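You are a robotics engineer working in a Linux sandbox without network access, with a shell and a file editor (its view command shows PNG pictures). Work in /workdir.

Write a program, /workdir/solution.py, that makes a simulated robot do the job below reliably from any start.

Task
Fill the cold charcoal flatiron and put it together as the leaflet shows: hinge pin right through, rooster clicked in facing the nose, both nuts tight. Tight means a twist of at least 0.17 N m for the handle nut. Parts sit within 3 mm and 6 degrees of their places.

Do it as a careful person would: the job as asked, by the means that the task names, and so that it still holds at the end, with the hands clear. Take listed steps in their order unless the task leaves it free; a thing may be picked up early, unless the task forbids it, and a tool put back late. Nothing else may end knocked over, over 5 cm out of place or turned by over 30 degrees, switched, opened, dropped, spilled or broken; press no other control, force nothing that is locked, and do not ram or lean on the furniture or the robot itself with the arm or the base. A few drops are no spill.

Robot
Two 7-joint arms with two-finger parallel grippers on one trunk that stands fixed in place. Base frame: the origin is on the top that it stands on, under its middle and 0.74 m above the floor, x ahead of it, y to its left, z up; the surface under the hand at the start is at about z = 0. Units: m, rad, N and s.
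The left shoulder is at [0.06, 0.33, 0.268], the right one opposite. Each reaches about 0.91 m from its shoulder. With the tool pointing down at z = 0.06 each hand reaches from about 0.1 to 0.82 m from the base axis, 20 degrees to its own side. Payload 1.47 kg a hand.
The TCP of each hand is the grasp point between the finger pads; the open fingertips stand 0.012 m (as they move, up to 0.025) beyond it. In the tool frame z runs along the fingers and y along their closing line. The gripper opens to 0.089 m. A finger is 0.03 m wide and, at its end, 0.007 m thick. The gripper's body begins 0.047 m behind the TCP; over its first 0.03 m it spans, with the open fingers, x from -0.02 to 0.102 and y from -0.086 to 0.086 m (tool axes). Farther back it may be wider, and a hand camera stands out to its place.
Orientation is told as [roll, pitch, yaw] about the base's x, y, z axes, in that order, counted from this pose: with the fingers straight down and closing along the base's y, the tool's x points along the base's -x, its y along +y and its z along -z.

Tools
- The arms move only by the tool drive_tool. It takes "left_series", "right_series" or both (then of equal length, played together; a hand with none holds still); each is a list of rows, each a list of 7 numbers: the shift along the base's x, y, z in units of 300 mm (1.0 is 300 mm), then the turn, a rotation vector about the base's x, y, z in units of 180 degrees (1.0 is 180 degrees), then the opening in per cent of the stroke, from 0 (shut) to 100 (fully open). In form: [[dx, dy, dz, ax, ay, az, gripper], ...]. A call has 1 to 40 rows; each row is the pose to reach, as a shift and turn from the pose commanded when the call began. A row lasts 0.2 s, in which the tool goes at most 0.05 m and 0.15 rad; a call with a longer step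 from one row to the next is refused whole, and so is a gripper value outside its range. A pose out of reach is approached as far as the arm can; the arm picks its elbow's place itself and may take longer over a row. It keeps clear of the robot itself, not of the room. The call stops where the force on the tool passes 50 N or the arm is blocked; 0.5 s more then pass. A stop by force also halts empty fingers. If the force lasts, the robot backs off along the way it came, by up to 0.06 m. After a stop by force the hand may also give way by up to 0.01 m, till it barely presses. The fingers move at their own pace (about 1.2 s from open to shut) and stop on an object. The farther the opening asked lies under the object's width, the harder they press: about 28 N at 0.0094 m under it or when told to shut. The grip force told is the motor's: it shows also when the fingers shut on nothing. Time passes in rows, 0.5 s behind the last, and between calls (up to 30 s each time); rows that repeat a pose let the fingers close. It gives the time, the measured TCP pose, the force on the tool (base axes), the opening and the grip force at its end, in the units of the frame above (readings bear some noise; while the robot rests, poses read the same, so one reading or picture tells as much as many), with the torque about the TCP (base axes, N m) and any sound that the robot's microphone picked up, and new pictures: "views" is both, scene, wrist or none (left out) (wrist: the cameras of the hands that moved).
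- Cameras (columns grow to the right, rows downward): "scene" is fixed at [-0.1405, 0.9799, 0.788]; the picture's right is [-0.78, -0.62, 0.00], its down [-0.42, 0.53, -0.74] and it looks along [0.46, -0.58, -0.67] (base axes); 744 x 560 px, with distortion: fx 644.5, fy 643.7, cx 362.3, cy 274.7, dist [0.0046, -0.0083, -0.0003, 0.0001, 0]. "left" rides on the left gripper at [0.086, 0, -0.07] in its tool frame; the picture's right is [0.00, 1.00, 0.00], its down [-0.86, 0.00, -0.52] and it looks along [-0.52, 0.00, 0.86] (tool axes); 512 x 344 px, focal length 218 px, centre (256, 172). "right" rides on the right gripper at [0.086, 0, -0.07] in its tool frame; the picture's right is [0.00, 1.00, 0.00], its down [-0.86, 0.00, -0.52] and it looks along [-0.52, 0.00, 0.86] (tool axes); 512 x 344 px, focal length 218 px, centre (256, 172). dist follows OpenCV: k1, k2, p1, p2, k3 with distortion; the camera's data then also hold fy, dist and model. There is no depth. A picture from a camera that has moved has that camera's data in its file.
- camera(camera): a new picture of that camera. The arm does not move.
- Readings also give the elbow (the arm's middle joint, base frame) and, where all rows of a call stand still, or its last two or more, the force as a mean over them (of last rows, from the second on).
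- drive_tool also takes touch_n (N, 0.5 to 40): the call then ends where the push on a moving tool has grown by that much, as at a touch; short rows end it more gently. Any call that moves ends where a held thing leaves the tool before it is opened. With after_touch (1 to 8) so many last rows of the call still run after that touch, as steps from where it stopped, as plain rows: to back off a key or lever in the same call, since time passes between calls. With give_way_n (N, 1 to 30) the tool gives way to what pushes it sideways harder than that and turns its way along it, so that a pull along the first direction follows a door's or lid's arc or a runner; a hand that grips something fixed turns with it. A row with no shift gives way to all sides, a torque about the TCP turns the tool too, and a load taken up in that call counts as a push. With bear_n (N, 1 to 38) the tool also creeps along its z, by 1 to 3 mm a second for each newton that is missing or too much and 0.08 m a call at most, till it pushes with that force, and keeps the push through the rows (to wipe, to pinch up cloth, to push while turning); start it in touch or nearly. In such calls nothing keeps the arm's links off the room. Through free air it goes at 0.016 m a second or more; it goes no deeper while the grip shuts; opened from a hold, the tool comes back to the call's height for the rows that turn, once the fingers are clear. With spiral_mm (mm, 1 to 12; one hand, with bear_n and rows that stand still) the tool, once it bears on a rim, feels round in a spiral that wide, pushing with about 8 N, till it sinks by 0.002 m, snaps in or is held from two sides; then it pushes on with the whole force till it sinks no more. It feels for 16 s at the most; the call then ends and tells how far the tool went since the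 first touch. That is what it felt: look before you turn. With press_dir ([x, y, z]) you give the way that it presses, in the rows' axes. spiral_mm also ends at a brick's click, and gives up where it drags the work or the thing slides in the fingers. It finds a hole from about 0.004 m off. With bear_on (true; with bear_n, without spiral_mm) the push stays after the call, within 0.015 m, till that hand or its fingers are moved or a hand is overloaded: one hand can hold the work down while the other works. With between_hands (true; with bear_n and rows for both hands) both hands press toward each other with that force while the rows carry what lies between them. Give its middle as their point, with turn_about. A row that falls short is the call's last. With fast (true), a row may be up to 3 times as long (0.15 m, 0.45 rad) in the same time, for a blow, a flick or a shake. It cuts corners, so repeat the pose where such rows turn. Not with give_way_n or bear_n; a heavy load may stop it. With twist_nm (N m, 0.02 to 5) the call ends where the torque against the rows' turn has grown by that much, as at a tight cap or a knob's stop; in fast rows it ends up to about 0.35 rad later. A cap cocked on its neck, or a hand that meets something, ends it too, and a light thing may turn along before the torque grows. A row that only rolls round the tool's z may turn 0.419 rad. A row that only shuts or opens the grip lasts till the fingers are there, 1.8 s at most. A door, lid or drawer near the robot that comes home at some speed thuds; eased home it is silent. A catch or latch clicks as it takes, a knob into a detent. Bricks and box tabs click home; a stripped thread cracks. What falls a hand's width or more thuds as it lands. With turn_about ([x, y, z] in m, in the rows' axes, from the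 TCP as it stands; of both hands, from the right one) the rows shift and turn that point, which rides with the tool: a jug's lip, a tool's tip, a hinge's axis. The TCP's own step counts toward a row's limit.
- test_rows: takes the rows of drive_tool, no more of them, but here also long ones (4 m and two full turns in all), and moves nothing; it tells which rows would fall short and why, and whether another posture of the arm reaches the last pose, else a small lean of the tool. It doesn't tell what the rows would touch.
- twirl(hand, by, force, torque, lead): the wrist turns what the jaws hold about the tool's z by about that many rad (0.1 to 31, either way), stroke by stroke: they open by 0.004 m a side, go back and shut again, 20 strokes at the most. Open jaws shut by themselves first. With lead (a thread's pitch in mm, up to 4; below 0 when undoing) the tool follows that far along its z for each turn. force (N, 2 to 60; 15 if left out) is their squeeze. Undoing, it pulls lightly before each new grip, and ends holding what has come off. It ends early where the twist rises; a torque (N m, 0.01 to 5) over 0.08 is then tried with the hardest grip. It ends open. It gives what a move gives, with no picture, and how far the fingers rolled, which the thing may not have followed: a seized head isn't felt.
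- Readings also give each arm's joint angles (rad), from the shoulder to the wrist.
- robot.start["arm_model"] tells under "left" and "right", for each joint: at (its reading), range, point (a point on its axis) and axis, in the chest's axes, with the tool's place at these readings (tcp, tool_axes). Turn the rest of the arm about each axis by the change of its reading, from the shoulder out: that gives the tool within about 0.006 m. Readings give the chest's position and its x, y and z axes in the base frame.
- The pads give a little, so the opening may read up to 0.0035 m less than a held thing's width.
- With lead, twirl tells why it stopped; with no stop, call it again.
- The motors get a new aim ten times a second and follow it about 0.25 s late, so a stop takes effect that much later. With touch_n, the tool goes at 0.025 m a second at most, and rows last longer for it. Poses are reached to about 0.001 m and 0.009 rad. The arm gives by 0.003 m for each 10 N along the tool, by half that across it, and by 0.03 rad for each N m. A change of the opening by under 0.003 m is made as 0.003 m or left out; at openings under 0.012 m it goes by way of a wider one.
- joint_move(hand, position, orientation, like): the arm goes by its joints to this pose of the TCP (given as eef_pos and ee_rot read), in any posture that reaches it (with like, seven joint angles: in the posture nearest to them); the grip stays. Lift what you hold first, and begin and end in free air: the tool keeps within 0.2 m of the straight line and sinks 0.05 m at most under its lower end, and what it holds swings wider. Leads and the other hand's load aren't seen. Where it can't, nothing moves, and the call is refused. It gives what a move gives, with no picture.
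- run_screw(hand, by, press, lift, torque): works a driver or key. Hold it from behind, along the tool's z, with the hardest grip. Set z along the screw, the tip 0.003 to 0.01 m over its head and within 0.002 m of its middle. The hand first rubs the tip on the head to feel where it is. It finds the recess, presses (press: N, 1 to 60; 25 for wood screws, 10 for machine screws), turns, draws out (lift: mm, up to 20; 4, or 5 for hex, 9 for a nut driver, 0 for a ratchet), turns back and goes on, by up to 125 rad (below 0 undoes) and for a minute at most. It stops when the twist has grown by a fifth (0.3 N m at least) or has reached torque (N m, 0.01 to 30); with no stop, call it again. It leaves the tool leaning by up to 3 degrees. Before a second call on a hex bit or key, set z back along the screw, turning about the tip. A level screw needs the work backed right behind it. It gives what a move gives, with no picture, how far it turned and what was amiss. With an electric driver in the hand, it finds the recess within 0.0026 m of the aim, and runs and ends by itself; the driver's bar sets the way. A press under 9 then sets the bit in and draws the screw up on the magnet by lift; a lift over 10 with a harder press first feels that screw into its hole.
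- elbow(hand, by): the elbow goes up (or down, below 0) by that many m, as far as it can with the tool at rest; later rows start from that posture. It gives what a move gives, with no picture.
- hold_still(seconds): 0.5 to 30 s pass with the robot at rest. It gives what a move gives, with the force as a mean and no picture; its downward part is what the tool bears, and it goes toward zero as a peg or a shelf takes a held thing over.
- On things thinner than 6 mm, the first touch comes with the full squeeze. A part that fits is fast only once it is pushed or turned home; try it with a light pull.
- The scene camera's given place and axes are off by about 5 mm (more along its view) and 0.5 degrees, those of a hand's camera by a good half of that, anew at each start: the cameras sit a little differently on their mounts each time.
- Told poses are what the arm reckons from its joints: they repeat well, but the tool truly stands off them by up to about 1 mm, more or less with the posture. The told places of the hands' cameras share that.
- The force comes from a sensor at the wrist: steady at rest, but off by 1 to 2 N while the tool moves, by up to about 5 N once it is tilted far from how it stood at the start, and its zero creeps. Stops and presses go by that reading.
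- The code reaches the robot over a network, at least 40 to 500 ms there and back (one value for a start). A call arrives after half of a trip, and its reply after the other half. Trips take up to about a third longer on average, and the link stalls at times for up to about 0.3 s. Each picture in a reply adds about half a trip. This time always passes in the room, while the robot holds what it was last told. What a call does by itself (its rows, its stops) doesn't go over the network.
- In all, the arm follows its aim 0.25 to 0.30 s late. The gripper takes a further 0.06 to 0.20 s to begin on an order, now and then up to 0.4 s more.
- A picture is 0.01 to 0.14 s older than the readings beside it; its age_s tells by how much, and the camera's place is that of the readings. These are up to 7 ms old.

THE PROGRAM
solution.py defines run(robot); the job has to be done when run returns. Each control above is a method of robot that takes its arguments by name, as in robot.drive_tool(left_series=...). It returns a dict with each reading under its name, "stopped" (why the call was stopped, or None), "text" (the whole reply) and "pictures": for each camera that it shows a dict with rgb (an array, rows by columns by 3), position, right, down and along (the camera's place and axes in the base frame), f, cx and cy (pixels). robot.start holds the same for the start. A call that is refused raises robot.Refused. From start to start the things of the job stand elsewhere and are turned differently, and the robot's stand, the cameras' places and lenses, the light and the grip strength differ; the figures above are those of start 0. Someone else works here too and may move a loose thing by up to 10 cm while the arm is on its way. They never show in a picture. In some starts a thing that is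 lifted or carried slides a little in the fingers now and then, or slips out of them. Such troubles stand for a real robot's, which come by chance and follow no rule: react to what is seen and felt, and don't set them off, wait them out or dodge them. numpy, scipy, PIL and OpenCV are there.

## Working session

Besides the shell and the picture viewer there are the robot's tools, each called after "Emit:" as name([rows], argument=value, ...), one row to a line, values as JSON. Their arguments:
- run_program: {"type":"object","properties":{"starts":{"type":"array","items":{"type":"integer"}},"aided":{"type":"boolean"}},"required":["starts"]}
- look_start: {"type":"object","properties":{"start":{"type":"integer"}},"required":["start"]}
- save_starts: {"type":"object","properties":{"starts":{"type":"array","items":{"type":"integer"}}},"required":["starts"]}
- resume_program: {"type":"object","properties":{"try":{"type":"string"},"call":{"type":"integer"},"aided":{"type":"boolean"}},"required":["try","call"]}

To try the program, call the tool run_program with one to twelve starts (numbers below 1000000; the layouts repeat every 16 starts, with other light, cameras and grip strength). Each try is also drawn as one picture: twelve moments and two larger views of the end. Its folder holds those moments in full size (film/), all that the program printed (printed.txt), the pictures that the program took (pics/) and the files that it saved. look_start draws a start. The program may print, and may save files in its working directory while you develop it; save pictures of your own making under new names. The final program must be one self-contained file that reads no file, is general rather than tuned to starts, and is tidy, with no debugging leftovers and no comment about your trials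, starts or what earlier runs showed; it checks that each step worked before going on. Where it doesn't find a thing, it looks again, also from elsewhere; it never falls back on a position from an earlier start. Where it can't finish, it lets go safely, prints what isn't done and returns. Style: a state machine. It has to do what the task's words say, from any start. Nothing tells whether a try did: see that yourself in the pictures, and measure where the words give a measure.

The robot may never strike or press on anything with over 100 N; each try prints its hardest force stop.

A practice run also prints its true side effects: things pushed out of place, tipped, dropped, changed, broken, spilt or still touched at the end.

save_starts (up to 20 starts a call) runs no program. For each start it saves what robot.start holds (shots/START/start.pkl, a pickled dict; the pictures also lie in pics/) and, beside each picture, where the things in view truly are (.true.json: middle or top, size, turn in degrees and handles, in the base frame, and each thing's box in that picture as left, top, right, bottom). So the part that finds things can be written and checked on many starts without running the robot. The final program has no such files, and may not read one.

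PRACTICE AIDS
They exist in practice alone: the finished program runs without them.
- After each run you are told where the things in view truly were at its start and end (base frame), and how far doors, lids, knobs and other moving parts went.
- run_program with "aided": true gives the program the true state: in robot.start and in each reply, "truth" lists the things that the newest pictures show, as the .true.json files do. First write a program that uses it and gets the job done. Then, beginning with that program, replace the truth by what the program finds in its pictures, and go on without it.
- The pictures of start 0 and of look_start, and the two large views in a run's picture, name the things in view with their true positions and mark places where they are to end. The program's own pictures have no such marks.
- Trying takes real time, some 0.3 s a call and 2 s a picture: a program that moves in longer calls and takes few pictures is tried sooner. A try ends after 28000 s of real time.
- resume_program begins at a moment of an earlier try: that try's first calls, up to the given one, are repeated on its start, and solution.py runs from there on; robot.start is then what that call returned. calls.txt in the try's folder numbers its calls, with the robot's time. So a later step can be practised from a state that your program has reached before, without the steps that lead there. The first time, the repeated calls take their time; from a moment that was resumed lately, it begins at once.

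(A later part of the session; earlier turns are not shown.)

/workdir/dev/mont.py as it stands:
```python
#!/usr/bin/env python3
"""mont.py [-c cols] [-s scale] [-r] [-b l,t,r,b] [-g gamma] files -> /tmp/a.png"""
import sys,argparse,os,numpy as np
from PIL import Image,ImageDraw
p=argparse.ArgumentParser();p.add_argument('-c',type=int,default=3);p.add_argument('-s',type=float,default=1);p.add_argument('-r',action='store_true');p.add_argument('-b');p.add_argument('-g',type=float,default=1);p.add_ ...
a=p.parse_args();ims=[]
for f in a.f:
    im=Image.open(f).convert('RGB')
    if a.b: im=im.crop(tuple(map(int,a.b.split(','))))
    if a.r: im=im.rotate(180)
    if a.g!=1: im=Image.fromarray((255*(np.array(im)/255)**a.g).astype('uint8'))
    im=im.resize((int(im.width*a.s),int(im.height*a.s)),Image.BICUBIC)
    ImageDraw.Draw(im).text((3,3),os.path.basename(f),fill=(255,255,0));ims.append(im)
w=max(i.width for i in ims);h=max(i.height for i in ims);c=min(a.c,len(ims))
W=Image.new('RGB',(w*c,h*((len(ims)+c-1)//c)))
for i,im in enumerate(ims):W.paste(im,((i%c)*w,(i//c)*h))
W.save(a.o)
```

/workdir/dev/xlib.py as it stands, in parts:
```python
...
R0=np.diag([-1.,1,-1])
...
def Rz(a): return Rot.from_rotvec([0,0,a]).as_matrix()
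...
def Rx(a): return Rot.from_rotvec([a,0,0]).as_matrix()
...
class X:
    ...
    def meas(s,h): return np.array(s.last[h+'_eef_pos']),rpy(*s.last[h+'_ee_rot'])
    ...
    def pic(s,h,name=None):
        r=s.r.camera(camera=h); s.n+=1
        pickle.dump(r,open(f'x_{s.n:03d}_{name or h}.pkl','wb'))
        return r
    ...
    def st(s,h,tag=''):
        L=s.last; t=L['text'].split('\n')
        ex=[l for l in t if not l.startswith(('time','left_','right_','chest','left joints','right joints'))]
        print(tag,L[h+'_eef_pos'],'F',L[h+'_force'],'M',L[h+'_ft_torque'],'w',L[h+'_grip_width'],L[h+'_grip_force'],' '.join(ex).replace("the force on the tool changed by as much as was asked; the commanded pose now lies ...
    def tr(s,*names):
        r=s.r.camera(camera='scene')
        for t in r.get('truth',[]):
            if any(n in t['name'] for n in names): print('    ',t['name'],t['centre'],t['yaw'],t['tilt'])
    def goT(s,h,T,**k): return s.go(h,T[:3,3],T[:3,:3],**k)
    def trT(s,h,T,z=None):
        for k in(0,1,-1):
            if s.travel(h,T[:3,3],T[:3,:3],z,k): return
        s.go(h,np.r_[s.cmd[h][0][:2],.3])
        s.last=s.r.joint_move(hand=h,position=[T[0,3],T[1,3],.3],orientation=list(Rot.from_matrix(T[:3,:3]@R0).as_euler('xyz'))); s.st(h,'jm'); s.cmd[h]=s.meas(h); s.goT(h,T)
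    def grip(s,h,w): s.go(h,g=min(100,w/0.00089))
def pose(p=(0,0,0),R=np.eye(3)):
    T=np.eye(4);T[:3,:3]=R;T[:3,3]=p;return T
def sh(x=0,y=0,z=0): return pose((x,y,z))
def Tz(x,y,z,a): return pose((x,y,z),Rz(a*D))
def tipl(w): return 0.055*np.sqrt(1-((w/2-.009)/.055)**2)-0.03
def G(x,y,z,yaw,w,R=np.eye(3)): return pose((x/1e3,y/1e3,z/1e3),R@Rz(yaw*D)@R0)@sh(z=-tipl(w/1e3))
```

Emit:
resume_program(try="007_start2", call=150, aided=true)

```text
start 2: the program ran to its end; ended at 245 s after 12 calls; force stops 0; side effects: coal lid is still touched; picture: runs/010_start2/film.png
truly, at the start (base frame, m): fire grate middle [0.199, 0.522, 0.023], turned 36.0 degrees; charcoal briquette middle [0.389, 0.446, 0.021], turned -46.0 degrees; charcoal briquette middle [0.31, 0.577, 0.021], turned -176.0 degrees; charcoal briquette middle [0.208, 0.285, 0.021], turned -21.0 degrees; flatiron lid middle [0.218, 0.058, 0.061], turned 69.0 degrees; hinge pin middle [0.422, 0.145, 0.026], turned -90.0 degrees; heat shield middle [0.423, 0.218, 0.015], turned 179.0 degrees; wooden handle middle [0.377, 0.025, 0.02], turned -90.0 degrees; rooster latch middle [0.452, 0.516, 0.017], turned 151.0 degrees; handle nut middle [0.516, -0.004, 0.007], turned -73.0 degrees; handle nut middle [0.465, -0.026, 0.016], turned -95.0 degrees; charcoal flatiron leaflet middle [0.618, 0.316, 0.133], turned -93.0 degrees; charcoal flatiron work board middle [0.342, 0.3, 0.017], turned -90.0 degrees; flatiron body middle [0.292, 0.299, 0.05], turned -90.0 degrees
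truly, at the end (base frame, m): fire grate middle [0.29, 0.293, 0.039], turned -90.0 degrees; charcoal briquette middle [0.386, 0.535, 0.021], turned -47.0 degrees; charcoal briquette middle [0.293, 0.314, 0.043], turned -89.0 degrees; charcoal briquette middle [0.208, 0.285, 0.021], turned -21.0 degrees; flatiron lid middle [0.292, 0.302, 0.134], turned -89.0 degrees; hinge pin middle [0.422, 0.145, 0.026], turned -90.0 degrees; heat shield middle [0.423, 0.218, 0.015], turned 179.0 degrees; wooden handle middle [0.377, 0.025, 0.02], turned -90.0 degrees; rooster latch middle [0.452, 0.516, 0.017], turned 151.0 degrees; handle nut middle [0.516, -0.004, 0.007], turned -73.0 degrees; handle nut middle [0.465, -0.026, 0.016], turned -95.0 degrees; flatiron body middle [0.292, 0.299, 0.05], turned -90.0 degrees; charcoal flatiron work board middle [0.342, 0.3, 0.017], turned -90.0 degrees; charcoal flatiron leaflet middle [0.618, 0.316, 0.133], turned -93.0 degrees
     flatiron lid [0.289, 0.299, 0.142] -90.0 1
     flatiron lid [0.292, 0.302, 0.139] -89.0 1
     flatiron body [0.292, 0.3, 0.05] -90.0 0
down 19 [0.2935, 0.2507, 0.1519] F [0.1, -0.3, -6.1] M [-0.21, 0.03, 0.0] w 0.0108 28.0 
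     flatiron lid [0.292, 0.303, 0.136] -89.0 1
down 17 [0.2936, 0.2502, 0.1502] F [0.3, 0.6, -3.7] M [-0.31, 0.0, 0.01] w 0.0108 27.9 
     flatiron lid [0.292, 0.302, 0.135] -89.0 1
STOP [-0.0004 -0.0007  0.0025]
down 15 [0.2934, 0.2496, 0.1504] F [0.5, 0.5, -3.9] M [-0.23, 0.02, 0.01] w 0.0108 27.7 stopped in row 3 (right hand): touch
     flatiron lid [0.292, 0.302, 0.134] -89.0 1
skip row 4, 5 (row 4: the arm would meet the other arm; short by 0.1 m and 0.279 rad; another posture of the arm reaches the last pose)
```

```bash
cd /workdir; cat > dev/e7.py <<'EOF'
def run(robot):
    x=X(robot)
    B=Tz(.2913,.2995,.009,-90); h='right'
    g=G(52.2,0,42,94,11)
    for dx in (.0015,.0005,-.0005,-.0015,.0035):
        T=sh(dx,0.003)@B@sh(z=.057)@g
        x.goT(h,sh(z=.021)@T,rstep=.02)
        x.goT(h,sh(z=.012)@T,step=.0005,touch_n=1.5); x.st(h,f'down {dx}'); x.tr('lid')
        if not x.last['stopped']: break
    x.pic(h,'lid')
    T=sh(0,-.0025)@T
    x.goT(h,sh(z=.008)@T,step=.0005);  x.st(h,f'back'); x.tr('lid')
    x.goT(h,sh(z=-.003)@T,step=.001,touch_n=8); x.st(h,'down'); x.tr('lid')
    x.grip(h,.03); x.goT(h,sh(z=.08)@T,step=.02); x.pic(h,'lid'); x.tr('lid','body')
EOF
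cat dev/xlib.py dev/e7.py > solution.py
```

```text
(no output)
```

Emit:
resume_program(try="007_start2", call=150, aided=true)

```text
start 2: the program ran to its end; ended at 259 s after 15 calls; force stops 0; side effects: none; picture: runs/011_start2/film.png
truly, at the start (base frame, m): fire grate middle [0.199, 0.522, 0.023], turned 36.0 degrees; charcoal briquette middle [0.389, 0.446, 0.021], turned -46.0 degrees; charcoal briquette middle [0.31, 0.577, 0.021], turned -176.0 degrees; charcoal briquette middle [0.208, 0.285, 0.021], turned -21.0 degrees; flatiron lid middle [0.218, 0.058, 0.061], turned 69.0 degrees; hinge pin middle [0.422, 0.145, 0.026], turned -90.0 degrees; heat shield middle [0.423, 0.218, 0.015], turned 179.0 degrees; wooden handle middle [0.377, 0.025, 0.02], turned -90.0 degrees; rooster latch middle [0.452, 0.516, 0.017], turned 151.0 degrees; handle nut middle [0.516, -0.004, 0.007], turned -73.0 degrees; handle nut middle [0.465, -0.026, 0.016], turned -95.0 degrees; charcoal flatiron leaflet middle [0.618, 0.316, 0.133], turned -93.0 degrees; charcoal flatiron work board middle [0.342, 0.3, 0.017], turned -90.0 degrees; flatiron body middle [0.292, 0.299, 0.05], turned -90.0 degrees
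truly, at the end (base frame, m): fire grate middle [0.29, 0.293, 0.039], turned -90.0 degrees; charcoal briquette middle [0.386, 0.535, 0.021], turned -47.0 degrees; charcoal briquette middle [0.293, 0.314, 0.043], turned -89.0 degrees; charcoal briquette middle [0.208, 0.285, 0.021], turned -21.0 degrees; flatiron lid middle [0.291, 0.3, 0.118], turned -90.0 degrees; hinge pin middle [0.422, 0.145, 0.026], turned -90.0 degrees; heat shield middle [0.423, 0.218, 0.015], turned 179.0 degrees; wooden handle middle [0.377, 0.025, 0.02], turned -90.0 degrees; rooster latch middle [0.452, 0.516, 0.017], turned 151.0 degrees; handle nut middle [0.516, -0.004, 0.007], turned -73.0 degrees; handle nut middle [0.465, -0.026, 0.016], turned -95.0 degrees; flatiron body middle [0.292, 0.299, 0.05], turned -90.0 degrees; charcoal flatiron work board middle [0.342, 0.3, 0.017], turned -90.0 degrees; charcoal flatiron leaflet middle [0.618, 0.316, 0.133], turned -93.0 degrees
STOP [ 0.0001 -0.0001  0.0053]
down 0.0015 [0.2929, 0.2502, 0.1502] F [0.3, 0.4, -5.5] M [-0.25, 0.02, 0.01] w 0.0108 28.0 stopped in row 11 (right hand): touch
     flatiron lid [0.291, 0.302, 0.135] -89.0 1
down 0.0005 [0.2913, 0.2506, 0.1442] F [-0.1, 0.1, -5.7] M [-0.25, 0.0, 0.0] w 0.0108 28.0 
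     flatiron lid [0.29, 0.303, 0.128] -89.0 2
back [0.2917, 0.2486, 0.1408] F [0.2, 0.4, -6.0] M [-0.19, 0.02, -0.01] w 0.0108 27.5 
     flatiron lid [0.29, 0.3, 0.125] -89.0 2
down [0.2923, 0.2483, 0.1326] F [-0.1, -2.0, 0.8] M [0.03, 0.03, -0.02] w 0.0108 28.2 
     flatiron lid [0.291, 0.3, 0.118] -90.0 0
     flatiron lid [0.291, 0.3, 0.118] -90.0 0
     flatiron body [0.292, 0.299, 0.05] -90.0 0
```

```bash
cd /workdir; tail -2 runs/011_start2/calls.txt; cat > dev/e8.py <<'EOF'
def run(robot):
    x=X(robot)
    B=Tz(.2913,.2995,.009,-90); h='right'
    P=Tz(.4214,.1453,.0262,0); g=pose((-.034,0,0),Rx(35*D)@R0)@sh(z=.004-tipl(.015))
    x.trT(h,P@g@sh(z=-.06),.22); x.grip(h,.021); x.goT(h,P@g,step=.01,touch_n=5); x.st(h,'at'); x.grip(h,0); x.st(h,'gripped')
    x.goT(h,sh(z=.07)@P@g); x.tr('pin')
    T=sh(0,.001,0)@B@Tz(.0957,-.0036,.071,90)@g
    x.goT(h,sh(-.055,-.06,.03)@T); x.goT(h,sh(-.052)@T); x.pic(h,'pin'); x.tr('pin')
    for d in(-.044,-.038,-.03,-.02,-.012,-.009,-.006,-.003,0,.002):
        x.goT(h,sh(d)@T,step=.001,touch_n=5,hold=2); x.st(h,f'in {d}'); 
    x.tr('pin','body','lid');x.pic(h,'pin')
EOF
cat dev/xlib.py dev/e8.py > solution.py
```

```text
164 259.1 s camera
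165 259.3 s camera
```

Emit:
resume_program(try="011_start2", call=165, aided=true)

```text
start 2: the program ran to its end; ended at 296 s after 23 calls; force stops 0; side effects: coal pin is still touched; picture: runs/012_start2/film.png
truly, at the start (base frame, m): fire grate middle [0.199, 0.522, 0.023], turned 36.0 degrees; charcoal briquette middle [0.389, 0.446, 0.021], turned -46.0 degrees; charcoal briquette middle [0.31, 0.577, 0.021], turned -176.0 degrees; charcoal briquette middle [0.208, 0.285, 0.021], turned -21.0 degrees; flatiron lid middle [0.218, 0.058, 0.061], turned 69.0 degrees; hinge pin middle [0.422, 0.145, 0.026], turned -90.0 degrees; heat shield middle [0.423, 0.218, 0.015], turned 179.0 degrees; wooden handle middle [0.377, 0.025, 0.02], turned -90.0 degrees; rooster latch middle [0.452, 0.516, 0.017], turned 151.0 degrees; handle nut middle [0.516, -0.004, 0.007], turned -73.0 degrees; handle nut middle [0.465, -0.026, 0.016], turned -95.0 degrees; charcoal flatiron leaflet middle [0.618, 0.316, 0.133], turned -93.0 degrees; charcoal flatiron work board middle [0.342, 0.3, 0.017], turned -90.0 degrees; flatiron body middle [0.292, 0.299, 0.05], turned -90.0 degrees
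truly, at the end (base frame, m): fire grate middle [0.29, 0.293, 0.039], turned -90.0 degrees; charcoal briquette middle [0.386, 0.535, 0.021], turned -47.0 degrees; charcoal briquette middle [0.293, 0.314, 0.043], turned -89.0 degrees; charcoal briquette middle [0.208, 0.285, 0.021], turned -21.0 degrees; flatiron lid middle [0.292, 0.3, 0.118], turned -90.0 degrees; hinge pin middle [0.287, 0.205, 0.08], turned -90.0 degrees; heat shield middle [0.423, 0.218, 0.015], turned 179.0 degrees; wooden handle middle [0.377, 0.025, 0.02], turned -90.0 degrees; rooster latch middle [0.452, 0.516, 0.017], turned 151.0 degrees; handle nut middle [0.516, -0.004, 0.007], turned -73.0 degrees; flatiron body middle [0.292, 0.3, 0.05], turned -90.0 degrees; charcoal flatiron work board middle [0.342, 0.3, 0.017], turned -90.0 degrees; folded green pouch middle [0.26, 0.9, 0.009], turned -86.0 degrees; folded orange pouch middle [0.16, 0.865, 0.009], turned -96.0 degrees; charcoal flatiron leaflet middle [0.618, 0.316, 0.133], turned -93.0 degrees
at [0.387, 0.1338, 0.0433] F [-0.5, -0.4, 0.2] M [0.05, -0.05, -0.04] w 0.0205 0.1 
gripped [0.3875, 0.133, 0.0433] F [-0.6, -0.4, 0.4] M [0.05, -0.06, -0.05] w 0.0155 27.6 
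     hinge pin [0.422, 0.146, 0.096] -90.0 90
     hinge pin [0.236, 0.205, 0.08] -90.0 90
in -0.044 [0.2097, 0.1925, 0.0975] F [-0.3, -0.3, 0.0] M [0.01, -0.01, -0.03] w 0.0155 27.8 
in -0.038 [0.2154, 0.193, 0.0973] F [-0.6, -0.5, 0.2] M [0.0, -0.05, -0.06] w 0.0155 28.1 
in -0.03 [0.2239, 0.1931, 0.0972] F [-1.2, -1.6, -0.1] M [-0.01, -0.06, -0.11] w 0.0155 27.6 
in -0.02 [0.2336, 0.1931, 0.0973] F [-0.3, -0.7, 0.0] M [0.04, -0.04, -0.05] w 0.0155 28.0 
in -0.012 [0.242, 0.1929, 0.0972] F [-0.8, -0.7, 0.3] M [-0.01, -0.06, -0.08] w 0.0155 27.7 
in -0.009 [0.2453, 0.193, 0.0977] F [-0.2, -0.8, -0.7] M [0.0, -0.02, -0.07] w 0.0155 28.2 
in -0.006 [0.2476, 0.1927, 0.0977] F [-0.4, -0.9, 0.1] M [0.02, -0.06, -0.07] w 0.0155 28.0 
in -0.003 [0.2505, 0.1927, 0.0972] F [-0.5, -0.8, -0.2] M [0.05, -0.06, -0.06] w 0.0155 27.7 
in 0 [0.2527, 0.1928, 0.0978] F [-2.2, -2.5, 0.9] M [0.03, -0.01, -0.04] w 0.0155 28.0 
in 0.002 [0.2529, 0.1928, 0.0978] F [-4.9, -3.6, 1.8] M [0.03, 0.01, -0.04] w 0.0155 28.6 
     flatiron lid [0.292, 0.3, 0.118] -90.0 0
     hinge pin [0.287, 0.205, 0.08] -90.0 90
     flatiron body [0.292, 0.3, 0.05] -90.0 0
```

```bash
cd /workdir; tail -1 runs/012_start2/calls.txt; cat > dev/e9.py <<'EOF'
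def run(robot):
    x=X(robot)
    B=Tz(.2915,.2998,.009,-90); h='right'
    T=pose(*x.meas(h))
    x.goT(h,sh(-.0005)@T); x.grip(h,.021); x.st(h,'open'); x.goT(h,sh(-.02)@T,step=.004); x.goT(h,sh(-.02)@T@sh(z=-.06)); x.pic(h,'pin'); x.tr('pin','body')
    x.trT(h,G(330,-150,200,-90,89),.2)
    h='left'
    R=Tz(.4515,.516,.017,151)@pose(R=Rx(98*D))@sh(.0005,0,-.009)
    # rooster y points up when lying
    for flip in (0,180):
        g=pose((0,0,.027),Rx(-50*D)@Rz((90+flip)*D)@R0)@sh(z=.008-tipl(.036))
        T=R@g; print(flip,T[:3,2].round(2),T[:3,0].round(2),(B@g)[:3,2].round(2),(B@g)[:3,0].round(2))
        if T[2,0]>0: break
    x.trT(h,sh(z=.05)@T,.2); x.grip(h,.05); x.pic(h,'roo'); x.tr('roo')
    x.goT(h,sh(z=.008)@T,step=.004,touch_n=3); x.st(h,'at'); x.grip(h,0); x.st(h,'gripped'); x.tr('roo')
    x.goT(h,sh(z=.07)@T); x.pic(h,'roo'); x.tr('roo')
EOF
cat dev/xlib.py dev/e9.py > solution.py
```

```text
188 296.3 s camera
```

Emit:
resume_program(try="012_start2", call=188, aided=true)

```text
start 2: the program ran to its end; ended at 320 s after 20 calls; force stops 0; side effects: coal latch is still touched; picture: runs/013_start2/film.png
truly, at the start (base frame, m): fire grate middle [0.199, 0.522, 0.023], turned 36.0 degrees; charcoal briquette middle [0.389, 0.446, 0.021], turned -46.0 degrees; charcoal briquette middle [0.31, 0.577, 0.021], turned -176.0 degrees; charcoal briquette middle [0.208, 0.285, 0.021], turned -21.0 degrees; flatiron lid middle [0.218, 0.058, 0.061], turned 69.0 degrees; hinge pin middle [0.422, 0.145, 0.026], turned -90.0 degrees; heat shield middle [0.423, 0.218, 0.015], turned 179.0 degrees; wooden handle middle [0.377, 0.025, 0.02], turned -90.0 degrees; rooster latch middle [0.452, 0.516, 0.017], turned 151.0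 degrees; handle nut middle [0.516, -0.004, 0.007], turned -73.0 degrees; handle nut middle [0.465, -0.026, 0.016], turned -95.0 degrees; charcoal flatiron leaflet middle [0.618, 0.316, 0.133], turned -93.0 degrees; charcoal flatiron work board middle [0.342, 0.3, 0.017], turned -90.0 degrees; flatiron body middle [0.292, 0.299, 0.05], turned -90.0 degrees
truly, at the end (base frame, m): charcoal briquette middle [0.386, 0.535, 0.021], turned -47.0 degrees; charcoal briquette middle [0.208, 0.285, 0.021], turned -21.0 degrees; flatiron lid middle [0.292, 0.3, 0.118], turned -90.0 degrees; hinge pin middle [0.287, 0.205, 0.079], turned -90.0 degrees; heat shield middle [0.423, 0.218, 0.015], turned 179.0 degrees; wooden handle middle [0.377, 0.025, 0.02], turned -90.0 degrees; rooster latch middle [0.451, 0.515, 0.076], turned 153.0 degrees; handle nut middle [0.465, -0.026, 0.016], turned -95.0 degrees; charcoal flatiron leaflet middle [0.618, 0.316, 0.133], turned -93.0 degrees; charcoal flatiron work board middle [0.342, 0.3, 0.017], turned -90.0 degrees; flatiron body middle [0.292, 0.3, 0.05], turned -90.0 degrees
open [0.2551, 0.1929, 0.0977] F [-0.3, -0.4, 0.5] M [0.0, -0.03, -0.03] w 0.0205 0.0 
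STOP [0.003  0.0002 0.0003]
     hinge pin [0.287, 0.205, 0.079] -90.0 90
     flatiron body [0.292, 0.3, 0.05] -90.0 0
0 [-0.36 -0.65 -0.67] [ 0.32  0.59 -0.74] [-0.77 -0.   -0.64] [-0.64  0.    0.77]
180 [-0.36 -0.65 -0.67] [-0.32 -0.59  0.74] [-0.77 -0.   -0.64] [ 0.64 -0.   -0.77]
skip row 10: joint 7 at its end (1 is at the shoulder); short by 0.0 m and 0.052 rad; another posture of the arm reaches the last pose)
     rooster latch [0.452, 0.516, 0.017] 151.0 98
STOP [-0.0004  0.      0.0021]
at [0.4652, 0.5424, 0.0355] F [0.2, -0.1, 1.0] M [-0.01, 0.01, 0.01] w 0.05 0.1 stopped in row 11 (left hand): touch
gripped [0.4656, 0.5425, 0.0366] F [1.7, 0.9, 3.2] M [-0.01, -0.01, 0.03] w 0.0364 27.9 
     rooster latch [0.451, 0.516, 0.017] 153.0 98
     rooster latch [0.45, 0.515, 0.076] 153.0 98
```

```bash
cd /workdir; python3 dev/mont.py -c 2 $(ls runs/013_start2/pics/*t.png)
```

```text
(no output)
```

View /tmp/a.png

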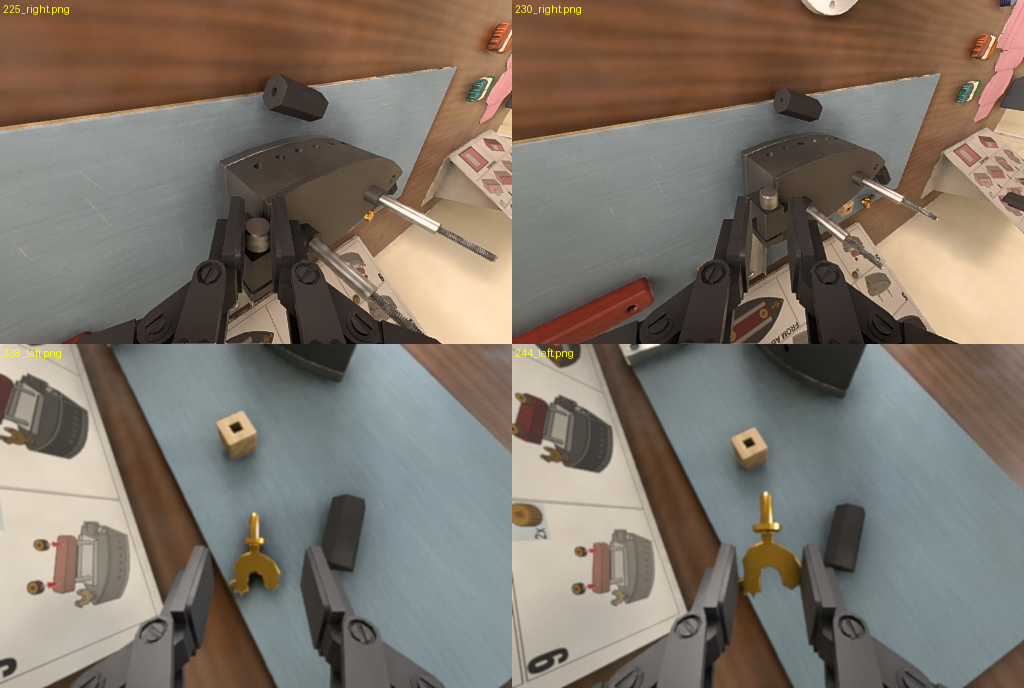

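```bash
cd /workdir; tail -1 runs/013_start2/calls.txt; cat > dev/e10.py <<'EOF'
def run(robot):
    x=X(robot)
    B=Tz(.2915,.2998,.009,-90); h='left'
    R=Tz(.4505,.515,.076,153)@pose(R=Rx(98*D))@sh(.0005,0,-.009)
    g=np.linalg.inv(R)@pose(*x.meas(h))
    K=Tz(.417,.420,.033,0); T=K@g
    x.trT(h,sh(z=.03)@T,.13); x.pic(h,'roo'); x.tr('roo')
    x.goT(h,sh(z=-.001)@T,step=.001,touch_n=2); x.st(h,'in'); x.tr('roo'); x.pic(h,'roo')
    x.grip(h,.05); x.goT(h,sh(z=.03)@T@sh(z=-.03)); x.tr('roo'); x.pic(h,'roo')
    g=G(0,0,9,0,7); T=K@g
    x.trT(h,sh(z=.05)@T,.13); x.grip(h,.025); x.pic(h,'roo'); x.goT(h,T,step=.004,touch_n=3); x.grip(h,0); x.st(h,'gripped'); x.tr('roo')
    x.goT(h,sh(z=.09)@T,step=.01); x.tr('roo')
    T=B@sh(-.0832,0,.068)@g
    x.trT(h,sh(z=.028)@T,.14); x.pic(h,'roo'); x.tr('roo')
    for z in (18,14,10,7,4,2,0,-2,-5,-8):
        x.goT(h,sh(z=z/1000)@T,step=.001,touch_n=12,hold=2); x.st(h,f'down {z}')
    x.tr('roo','body'); x.pic(h,'roo')
EOF
cat dev/xlib.py dev/e10.py > solution.py
```

```text
208 320.3 s camera
```

Emit:
resume_program(try="013_start2", call=208, aided=true)

```text
start 2: the program ran to its end; ended at 371 s after 36 calls; force stops 0; side effects: coal latch is still touched; picture: runs/014_start2/film.png
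truly, at the start (base frame, m): fire grate middle [0.199, 0.522, 0.023], turned 36.0 degrees; charcoal briquette middle [0.389, 0.446, 0.021], turned -46.0 degrees; charcoal briquette middle [0.31, 0.577, 0.021], turned -176.0 degrees; charcoal briquette middle [0.208, 0.285, 0.021], turned -21.0 degrees; flatiron lid middle [0.218, 0.058, 0.061], turned 69.0 degrees; hinge pin middle [0.422, 0.145, 0.026], turned -90.0 degrees; heat shield middle [0.423, 0.218, 0.015], turned 179.0 degrees; wooden handle middle [0.377, 0.025, 0.02], turned -90.0 degrees; rooster latch middle [0.452, 0.516, 0.017], turned 151.0 degrees; handle nut middle [0.516, -0.004, 0.007], turned -73.0 degrees; handle nut middle [0.465, -0.026, 0.016], turned -95.0 degrees; charcoal flatiron leaflet middle [0.618, 0.316, 0.133], turned -93.0 degrees; charcoal flatiron work board middle [0.342, 0.3, 0.017], turned -90.0 degrees; flatiron body middle [0.292, 0.299, 0.05], turned -90.0 degrees
truly, at the end (base frame, m): charcoal briquette middle [0.386, 0.535, 0.021], turned -47.0 degrees; charcoal briquette middle [0.208, 0.285, 0.021], turned -21.0 degrees; flatiron lid middle [0.292, 0.3, 0.118], turned -90.0 degrees; hinge pin middle [0.287, 0.205, 0.079], turned -90.0 degrees; heat shield middle [0.423, 0.218, 0.015], turned 179.0 degrees; wooden handle middle [0.377, 0.025, 0.02], turned -90.0 degrees; rooster latch middle [0.292, 0.383, 0.087], turned -90.0 degrees; handle nut middle [0.465, -0.026, 0.016], turned -95.0 degrees; flatiron body middle [0.292, 0.3, 0.05], turned -90.0 degrees; charcoal flatiron work board middle [0.342, 0.3, 0.017], turned -90.0 degrees; charcoal flatiron leaflet middle [0.618, 0.316, 0.133], turned -93.0 degrees
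     rooster latch [0.416, 0.421, 0.072] -1.0 0
STOP [ 0.0008 -0.0001  0.0186]
in [0.4161, 0.4434, 0.0875] F [1.2, 0.2, -0.6] M [0.08, -0.02, -0.01] w 0.0364 27.7 stopped in row 15 (left hand): touch
     rooster latch [0.417, 0.42, 0.06] -1.0 0
     rooster latch [0.417, 0.421, 0.043] 2.0 0
gripped [0.4161, 0.4205, 0.0674] F [0.3, 0.0, 0.5] M [0.04, 0.06, 0.0] w 0.0079 28.1 
     rooster latch [0.417, 0.421, 0.043] 0.0 0
     rooster latch [0.417, 0.421, 0.133] 0.0 0
     rooster latch [0.291, 0.382, 0.115] -90.0 0
down 18 [0.2909, 0.3836, 0.1291] F [0.4, -0.1, -0.1] M [0.03, 0.06, 0.0] w 0.0079 27.7 
down 14 [0.2908, 0.3834, 0.1251] F [0.4, 0.0, -0.2] M [0.01, 0.06, -0.01] w 0.0079 27.9 
down 10 [0.2913, 0.3834, 0.1218] F [2.1, 0.6, 0.7] M [-0.04, 0.02, 0.0] w 0.0079 28.0 
down 7 [0.2912, 0.3835, 0.1186] F [0.9, 0.3, -0.5] M [0.0, 0.03, 0.0] w 0.0079 27.7 
down 4 [0.2914, 0.3832, 0.1159] F [0.6, -0.1, -0.1] M [0.01, 0.05, 0.0] w 0.0079 27.8 
down 2 [0.2914, 0.3834, 0.1133] F [0.6, 0.2, -0.3] M [0.02, 0.04, 0.0] w 0.0079 28.2 
down 0 [0.2915, 0.383, 0.1128] F [2.2, 1.8, 3.1] M [0.03, 0.02, -0.01] w 0.0079 28.2 
STOP [0.0003 0.     0.004 ]
down -2 [0.2918, 0.383, 0.1127] F [0.6, 1.2, 8.3] M [0.01, 0.07, -0.01] w 0.0079 28.3 
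STOP [0.0005 0.0006 0.0057]
down -5 [0.292, 0.3836, 0.1114] F [1.0, -0.1, 1.1] M [0.03, 0.01, -0.02] w 0.0079 27.9 heard: snap stopped in row 7 (left hand): touch
STOP [0.0005 0.0006 0.0087]
down -8 [0.292, 0.3836, 0.1114] F [1.0, 0.3, 0.5] M [-0.02, 0.08, -0.03] w 0.0079 27.8 stopped in row 7 (left hand): touch
     rooster latch [0.292, 0.383, 0.087] -90.0 0
     flatiron body [0.292, 0.3, 0.05] -90.0 0
```

```bash
cd /workdir; python3 dev/mont.py -c 2 $(ls runs/014_start2/pics/*t.png)
```

```text
(no output)
```

View /tmp/a.png

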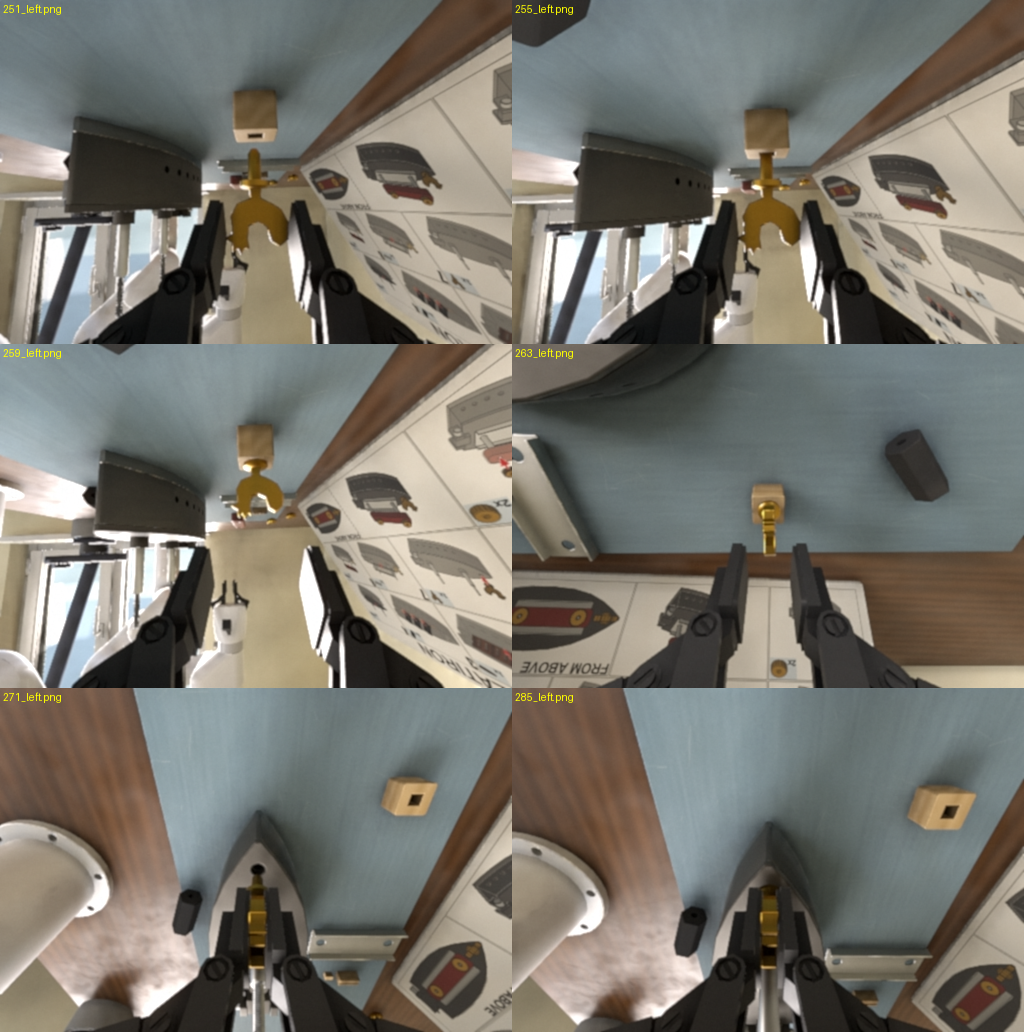

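```bash
cd /workdir; tail -1 runs/014_start2/calls.txt; cat > dev/e11.py <<'EOF'
def run(robot):
    x=X(robot)
    B=Tz(.2915,.2998,.009,-90); h='left'
    T=pose(*x.meas(h))
    x.goT(h,sh(z=.002)@T,step=.001,touch_n=3,hold=2); x.st(h,'pull'); x.tr('roo','body'); x.goT(h,T)
    x.grip(h,.025); x.goT(h,sh(z=.09)@T)
    S=Tz(.423,.218,.009,179); g=G(0,0,1.5,180,50); T=S@g
    x.trT(h,sh(z=.04)@T,.21); x.grip(h,.064); x.pic(h,'sh'); x.goT(h,T,step=.004,touch_n=3); x.st(h,'at'); x.grip(h,0); x.st(h,'gripped'); x.tr('shield')
    x.goT(h,sh(z=.04)@T); x.tr('shield')
    T=B@sh(.0062,0,.080)@g
    if T[1,0]<0: T=B@Tz(.0062,0,.080,180)@g
    x.trT(h,sh(z=.088)@T,.21); x.pic(h,'sh'); x.tr('shield')
    for z in (70,50,47,45,43,40,30,20,10,5,0):
        x.goT(h,sh(z=z/1000)@T,step=.001,touch_n=2,hold=2); x.st(h,f'down {z}')
        if x.last['stopped']: break
    x.tr('shield','body'); x.pic(h,'sh')
EOF
cat dev/xlib.py dev/e11.py > solution.py
```

```text
244 371.1 s camera
```

Emit:
resume_program(try="014_start2", call=244, aided=true)

```text
start 2: the program ran to its end; ended at 408 s after 26 calls; force stops 0; side effects: coal shield is still touched; picture: runs/015_start2/film.png
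truly, at the start (base frame, m): fire grate middle [0.199, 0.522, 0.023], turned 36.0 degrees; charcoal briquette middle [0.389, 0.446, 0.021], turned -46.0 degrees; charcoal briquette middle [0.31, 0.577, 0.021], turned -176.0 degrees; charcoal briquette middle [0.208, 0.285, 0.021], turned -21.0 degrees; flatiron lid middle [0.218, 0.058, 0.061], turned 69.0 degrees; hinge pin middle [0.422, 0.145, 0.026], turned -90.0 degrees; heat shield middle [0.423, 0.218, 0.015], turned 179.0 degrees; wooden handle middle [0.377, 0.025, 0.02], turned -90.0 degrees; rooster latch middle [0.452, 0.516, 0.017], turned 151.0 degrees; handle nut middle [0.516, -0.004, 0.007], turned -73.0 degrees; handle nut middle [0.465, -0.026, 0.016], turned -95.0 degrees; charcoal flatiron leaflet middle [0.618, 0.316, 0.133], turned -93.0 degrees; charcoal flatiron work board middle [0.342, 0.3, 0.017], turned -90.0 degrees; flatiron body middle [0.292, 0.299, 0.05], turned -90.0 degrees
truly, at the end (base frame, m): charcoal briquette middle [0.386, 0.535, 0.021], turned -47.0 degrees; charcoal briquette middle [0.208, 0.285, 0.021], turned -21.0 degrees; flatiron lid middle [0.292, 0.3, 0.118], turned -90.0 degrees; hinge pin middle [0.287, 0.205, 0.079], turned -90.0 degrees; heat shield middle [0.291, 0.293, 0.14], turned 91.0 degrees; wooden handle middle [0.377, 0.025, 0.02], turned -90.0 degrees; rooster latch middle [0.292, 0.383, 0.087], turned -90.0 degrees; handle nut middle [0.516, -0.004, 0.007], turned -73.0 degrees; handle nut middle [0.465, -0.026, 0.016], turned -95.0 degrees; flatiron body middle [0.292, 0.3, 0.05], turned -90.0 degrees; charcoal flatiron work board middle [0.342, 0.3, 0.017], turned -90.0 degrees; charcoal flatiron leaflet middle [0.618, 0.316, 0.133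], turned -93.0 degrees
STOP [ 0.     0.    -0.002]
pull [0.2919, 0.3836, 0.1115] F [0.5, -0.1, 0.6] M [0.04, 0.05, -0.03] w 0.0079 27.8 stopped in row 2 (left hand): touch
     rooster latch [0.292, 0.383, 0.087] -90.0 0
     flatiron body [0.292, 0.3, 0.05] -90.0 0
skip 8: joint 2, 7 at its end (1 is at the shoulder); short by 0.002 m and 0.524 rad; another posture of the arm reaches the last pose)
at [0.4223, 0.2179, 0.0329] F [0.2, 0.0, 0.8] M [0.0, 0.04, 0.0] w 0.0644 0.0 
gripped [0.4224, 0.2178, 0.0331] F [0.2, 0.2, 0.9] M [0.0, 0.04, 0.01] w 0.05 27.0 
     heat shield [0.423, 0.218, 0.015] 180.0 0
     heat shield [0.423, 0.218, 0.055] 180.0 0
     heat shield [0.291, 0.293, 0.183] 91.0 0
down 70 [0.2908, 0.2939, 0.1828] F [0.1, 0.3, -0.3] M [-0.04, 0.03, 0.0] w 0.05 27.1 
down 50 [0.2906, 0.2935, 0.1632] F [0.4, 0.3, 0.0] M [-0.05, 0.07, 0.0] w 0.05 26.7 
down 47 [0.2905, 0.2936, 0.1599] F [0.4, 0.1, 0.1] M [-0.01, 0.07, -0.01] w 0.05 27.2 
down 45 [0.2906, 0.2937, 0.1586] F [0.6, 0.2, -0.2] M [-0.02, 0.06, -0.01] w 0.05 26.6 
STOP [-0.0006  0.0003  0.002 ]
down 43 [0.2909, 0.2939, 0.1581] F [1.1, 0.4, 0.2] M [-0.02, 0.1, -0.02] w 0.05 26.8 stopped in row 2 (left hand): touch
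     heat shield [0.291, 0.293, 0.14] 91.0 0
     flatiron body [0.292, 0.3, 0.05] -90.0 0
```

```bash
cd /workdir; python3 dev/mont.py -c 2 $(ls runs/015_start2/pics/*t.png) $(ls runs/015_start2/pics/*scene.png | tail -1)
```

```text
(no output)
```

View /tmp/a.png

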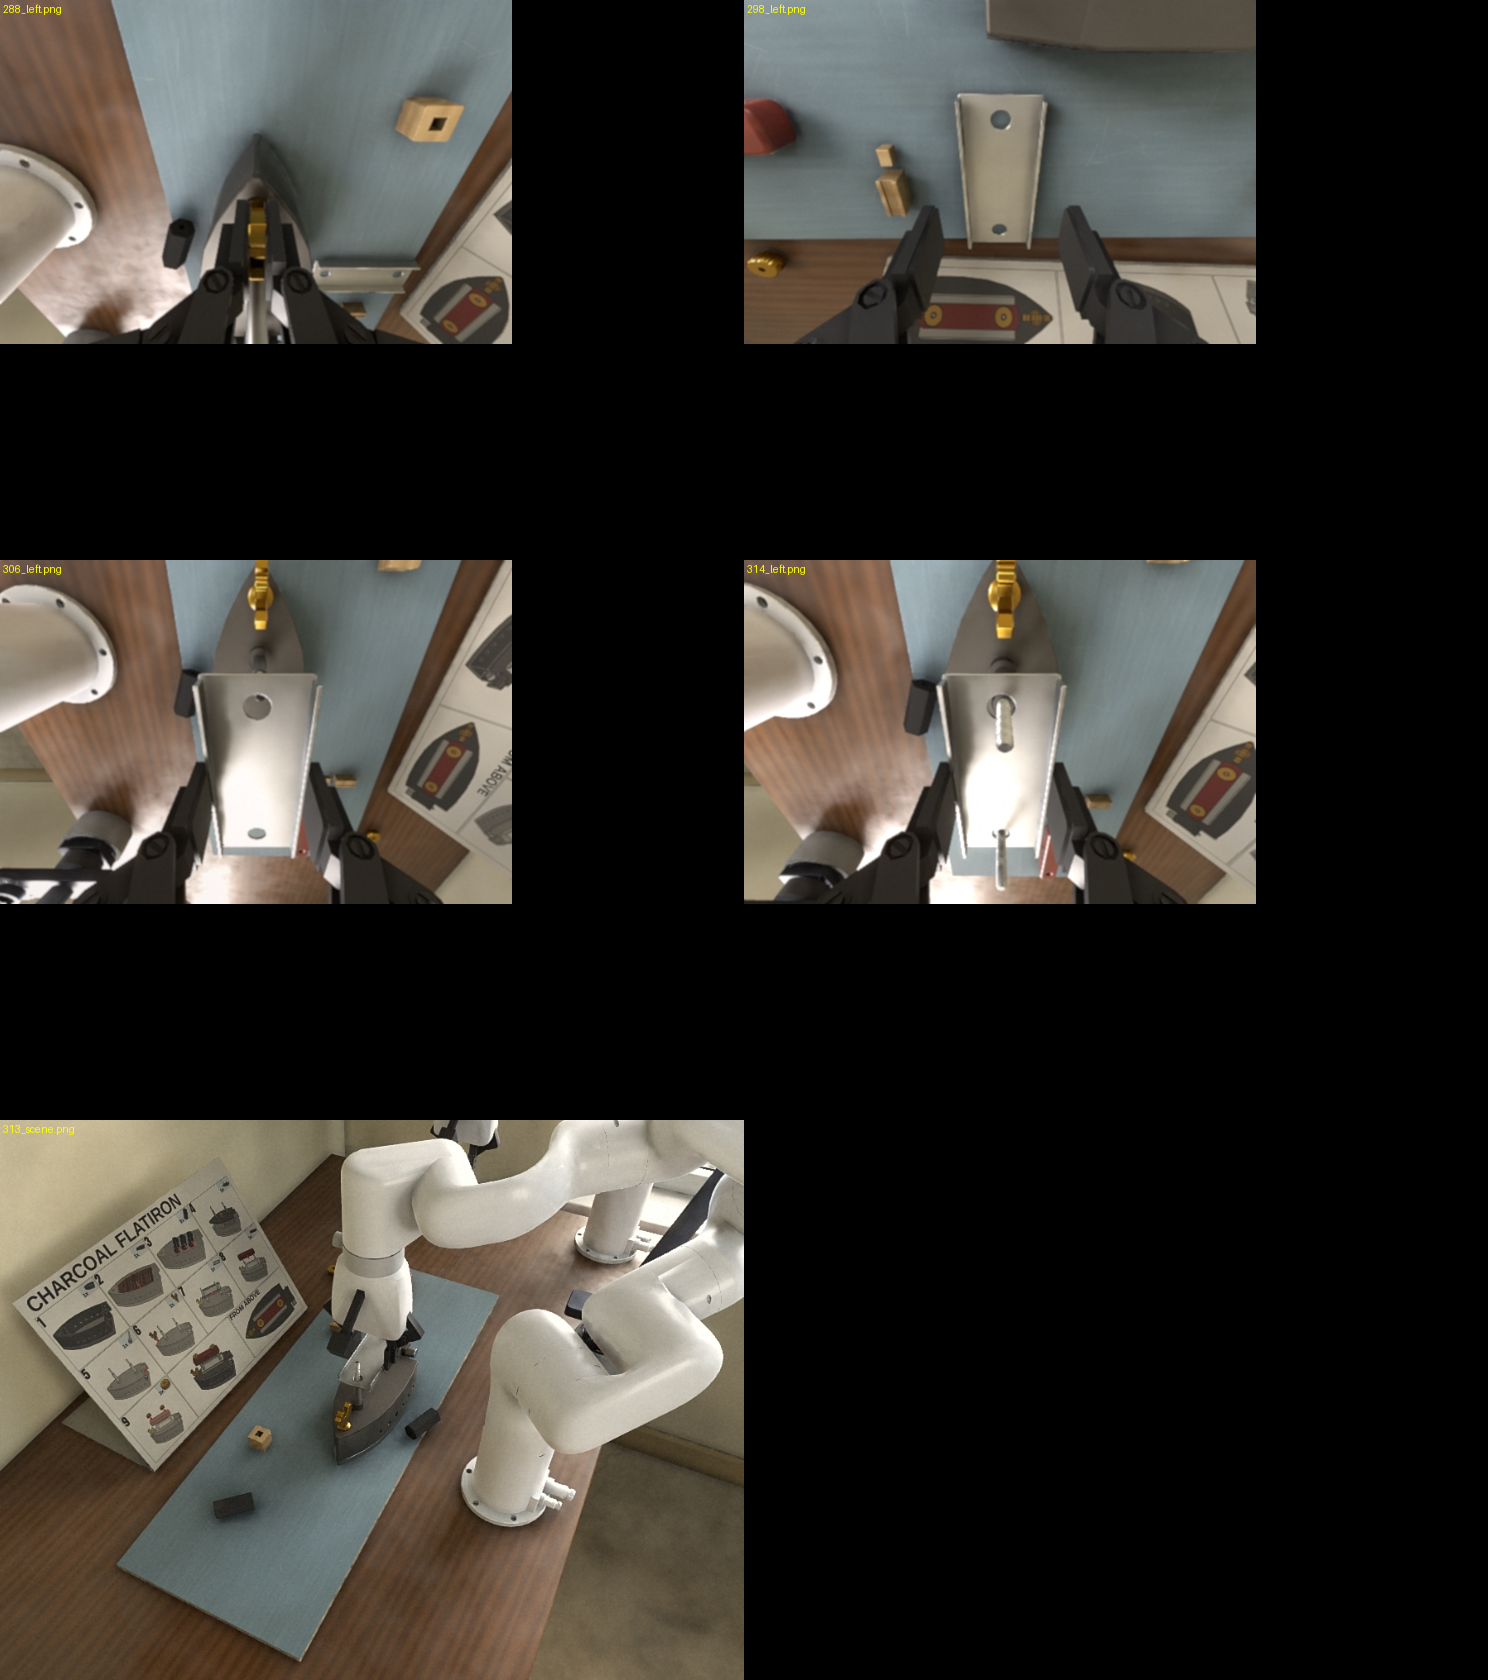

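```bash
cd /workdir; tail -1 runs/015_start2/calls.txt; cat > dev/e12.py <<'EOF'
def run(robot):
    x=X(robot)
    B=Tz(.2915,.2998,.009,-90); h='left'
    T0=pose(*x.meas(h))
    for dx,dy,a in((.7,0,-.3),(1.4,0,-.3),(.7,0,-1),(.7,.7,-.5),(.7,-.7,-.5)):
        T=sh(dx/1e3,dy/1e3)@pose(T0[:3,3],Rz(a*D)@T0[:3,:3])
        x.goT(h,sh(z=.002)@T); x.goT(h,sh(z=-.006)@T,step=.0005,touch_n=2); x.st(h,f'try {dx} {dy} {a}')
        if not x.last['stopped']: break
    T=sh(z=-.006)@T
    for d in((1,0),(-1,0),(0,1),(0,-1)):
        for m in (.8,1.6):
            x.goT(h,sh(d[0]*m/1e3,d[1]*m/1e3)@T,step=.0005,hold=3); x.st(h,f'side {d} {m}')
    x.goT(h,T)
    for z in (10,20,30,35,40):
        x.goT(h,sh(z=-z/1000)@T,step=.002,touch_n=3,hold=2); x.st(h,f'down {z}')
        if x.last['stopped']: break
    x.tr('shield','body'); x.grip(h,.06); x.st(h,'open'); x.goT(h,sh(z=.06)@T); x.tr('shield'); x.pic(h,'sh')
    x.trT(h,G(330,600,200,-90,89),.2)
    h='right'
    S=Tz(.377,.025,.009,-90); g=G(0,0,3,0,28); T=S@g
    x.trT(h,sh(z=.04)@T,.21); x.grip(h,.045); x.goT(h,T,step=.004,touch_n=3); x.grip(h,0); x.st(h,'gripped'); x.tr('wooden')
    x.goT(h,sh(z=.04)@T); x.tr('wooden')
    T=B@sh(.0062,0,.126)@g
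    x.trT(h,sh(z=.042)@T,.21); x.pic(h,'ha'); x.tr('wooden')
    for z in (30,20,10,0,-3):
        x.goT(h,sh(z=z/1000)@T,step=.001,touch_n=2.5,hold=2); x.st(h,f'down {z}')
        if x.last['stopped']: break
    x.tr('wooden','body'); x.pic(h,'ha')
EOF
cat dev/xlib.py dev/e12.py > solution.py
```

```text
270 407.8 s camera
```

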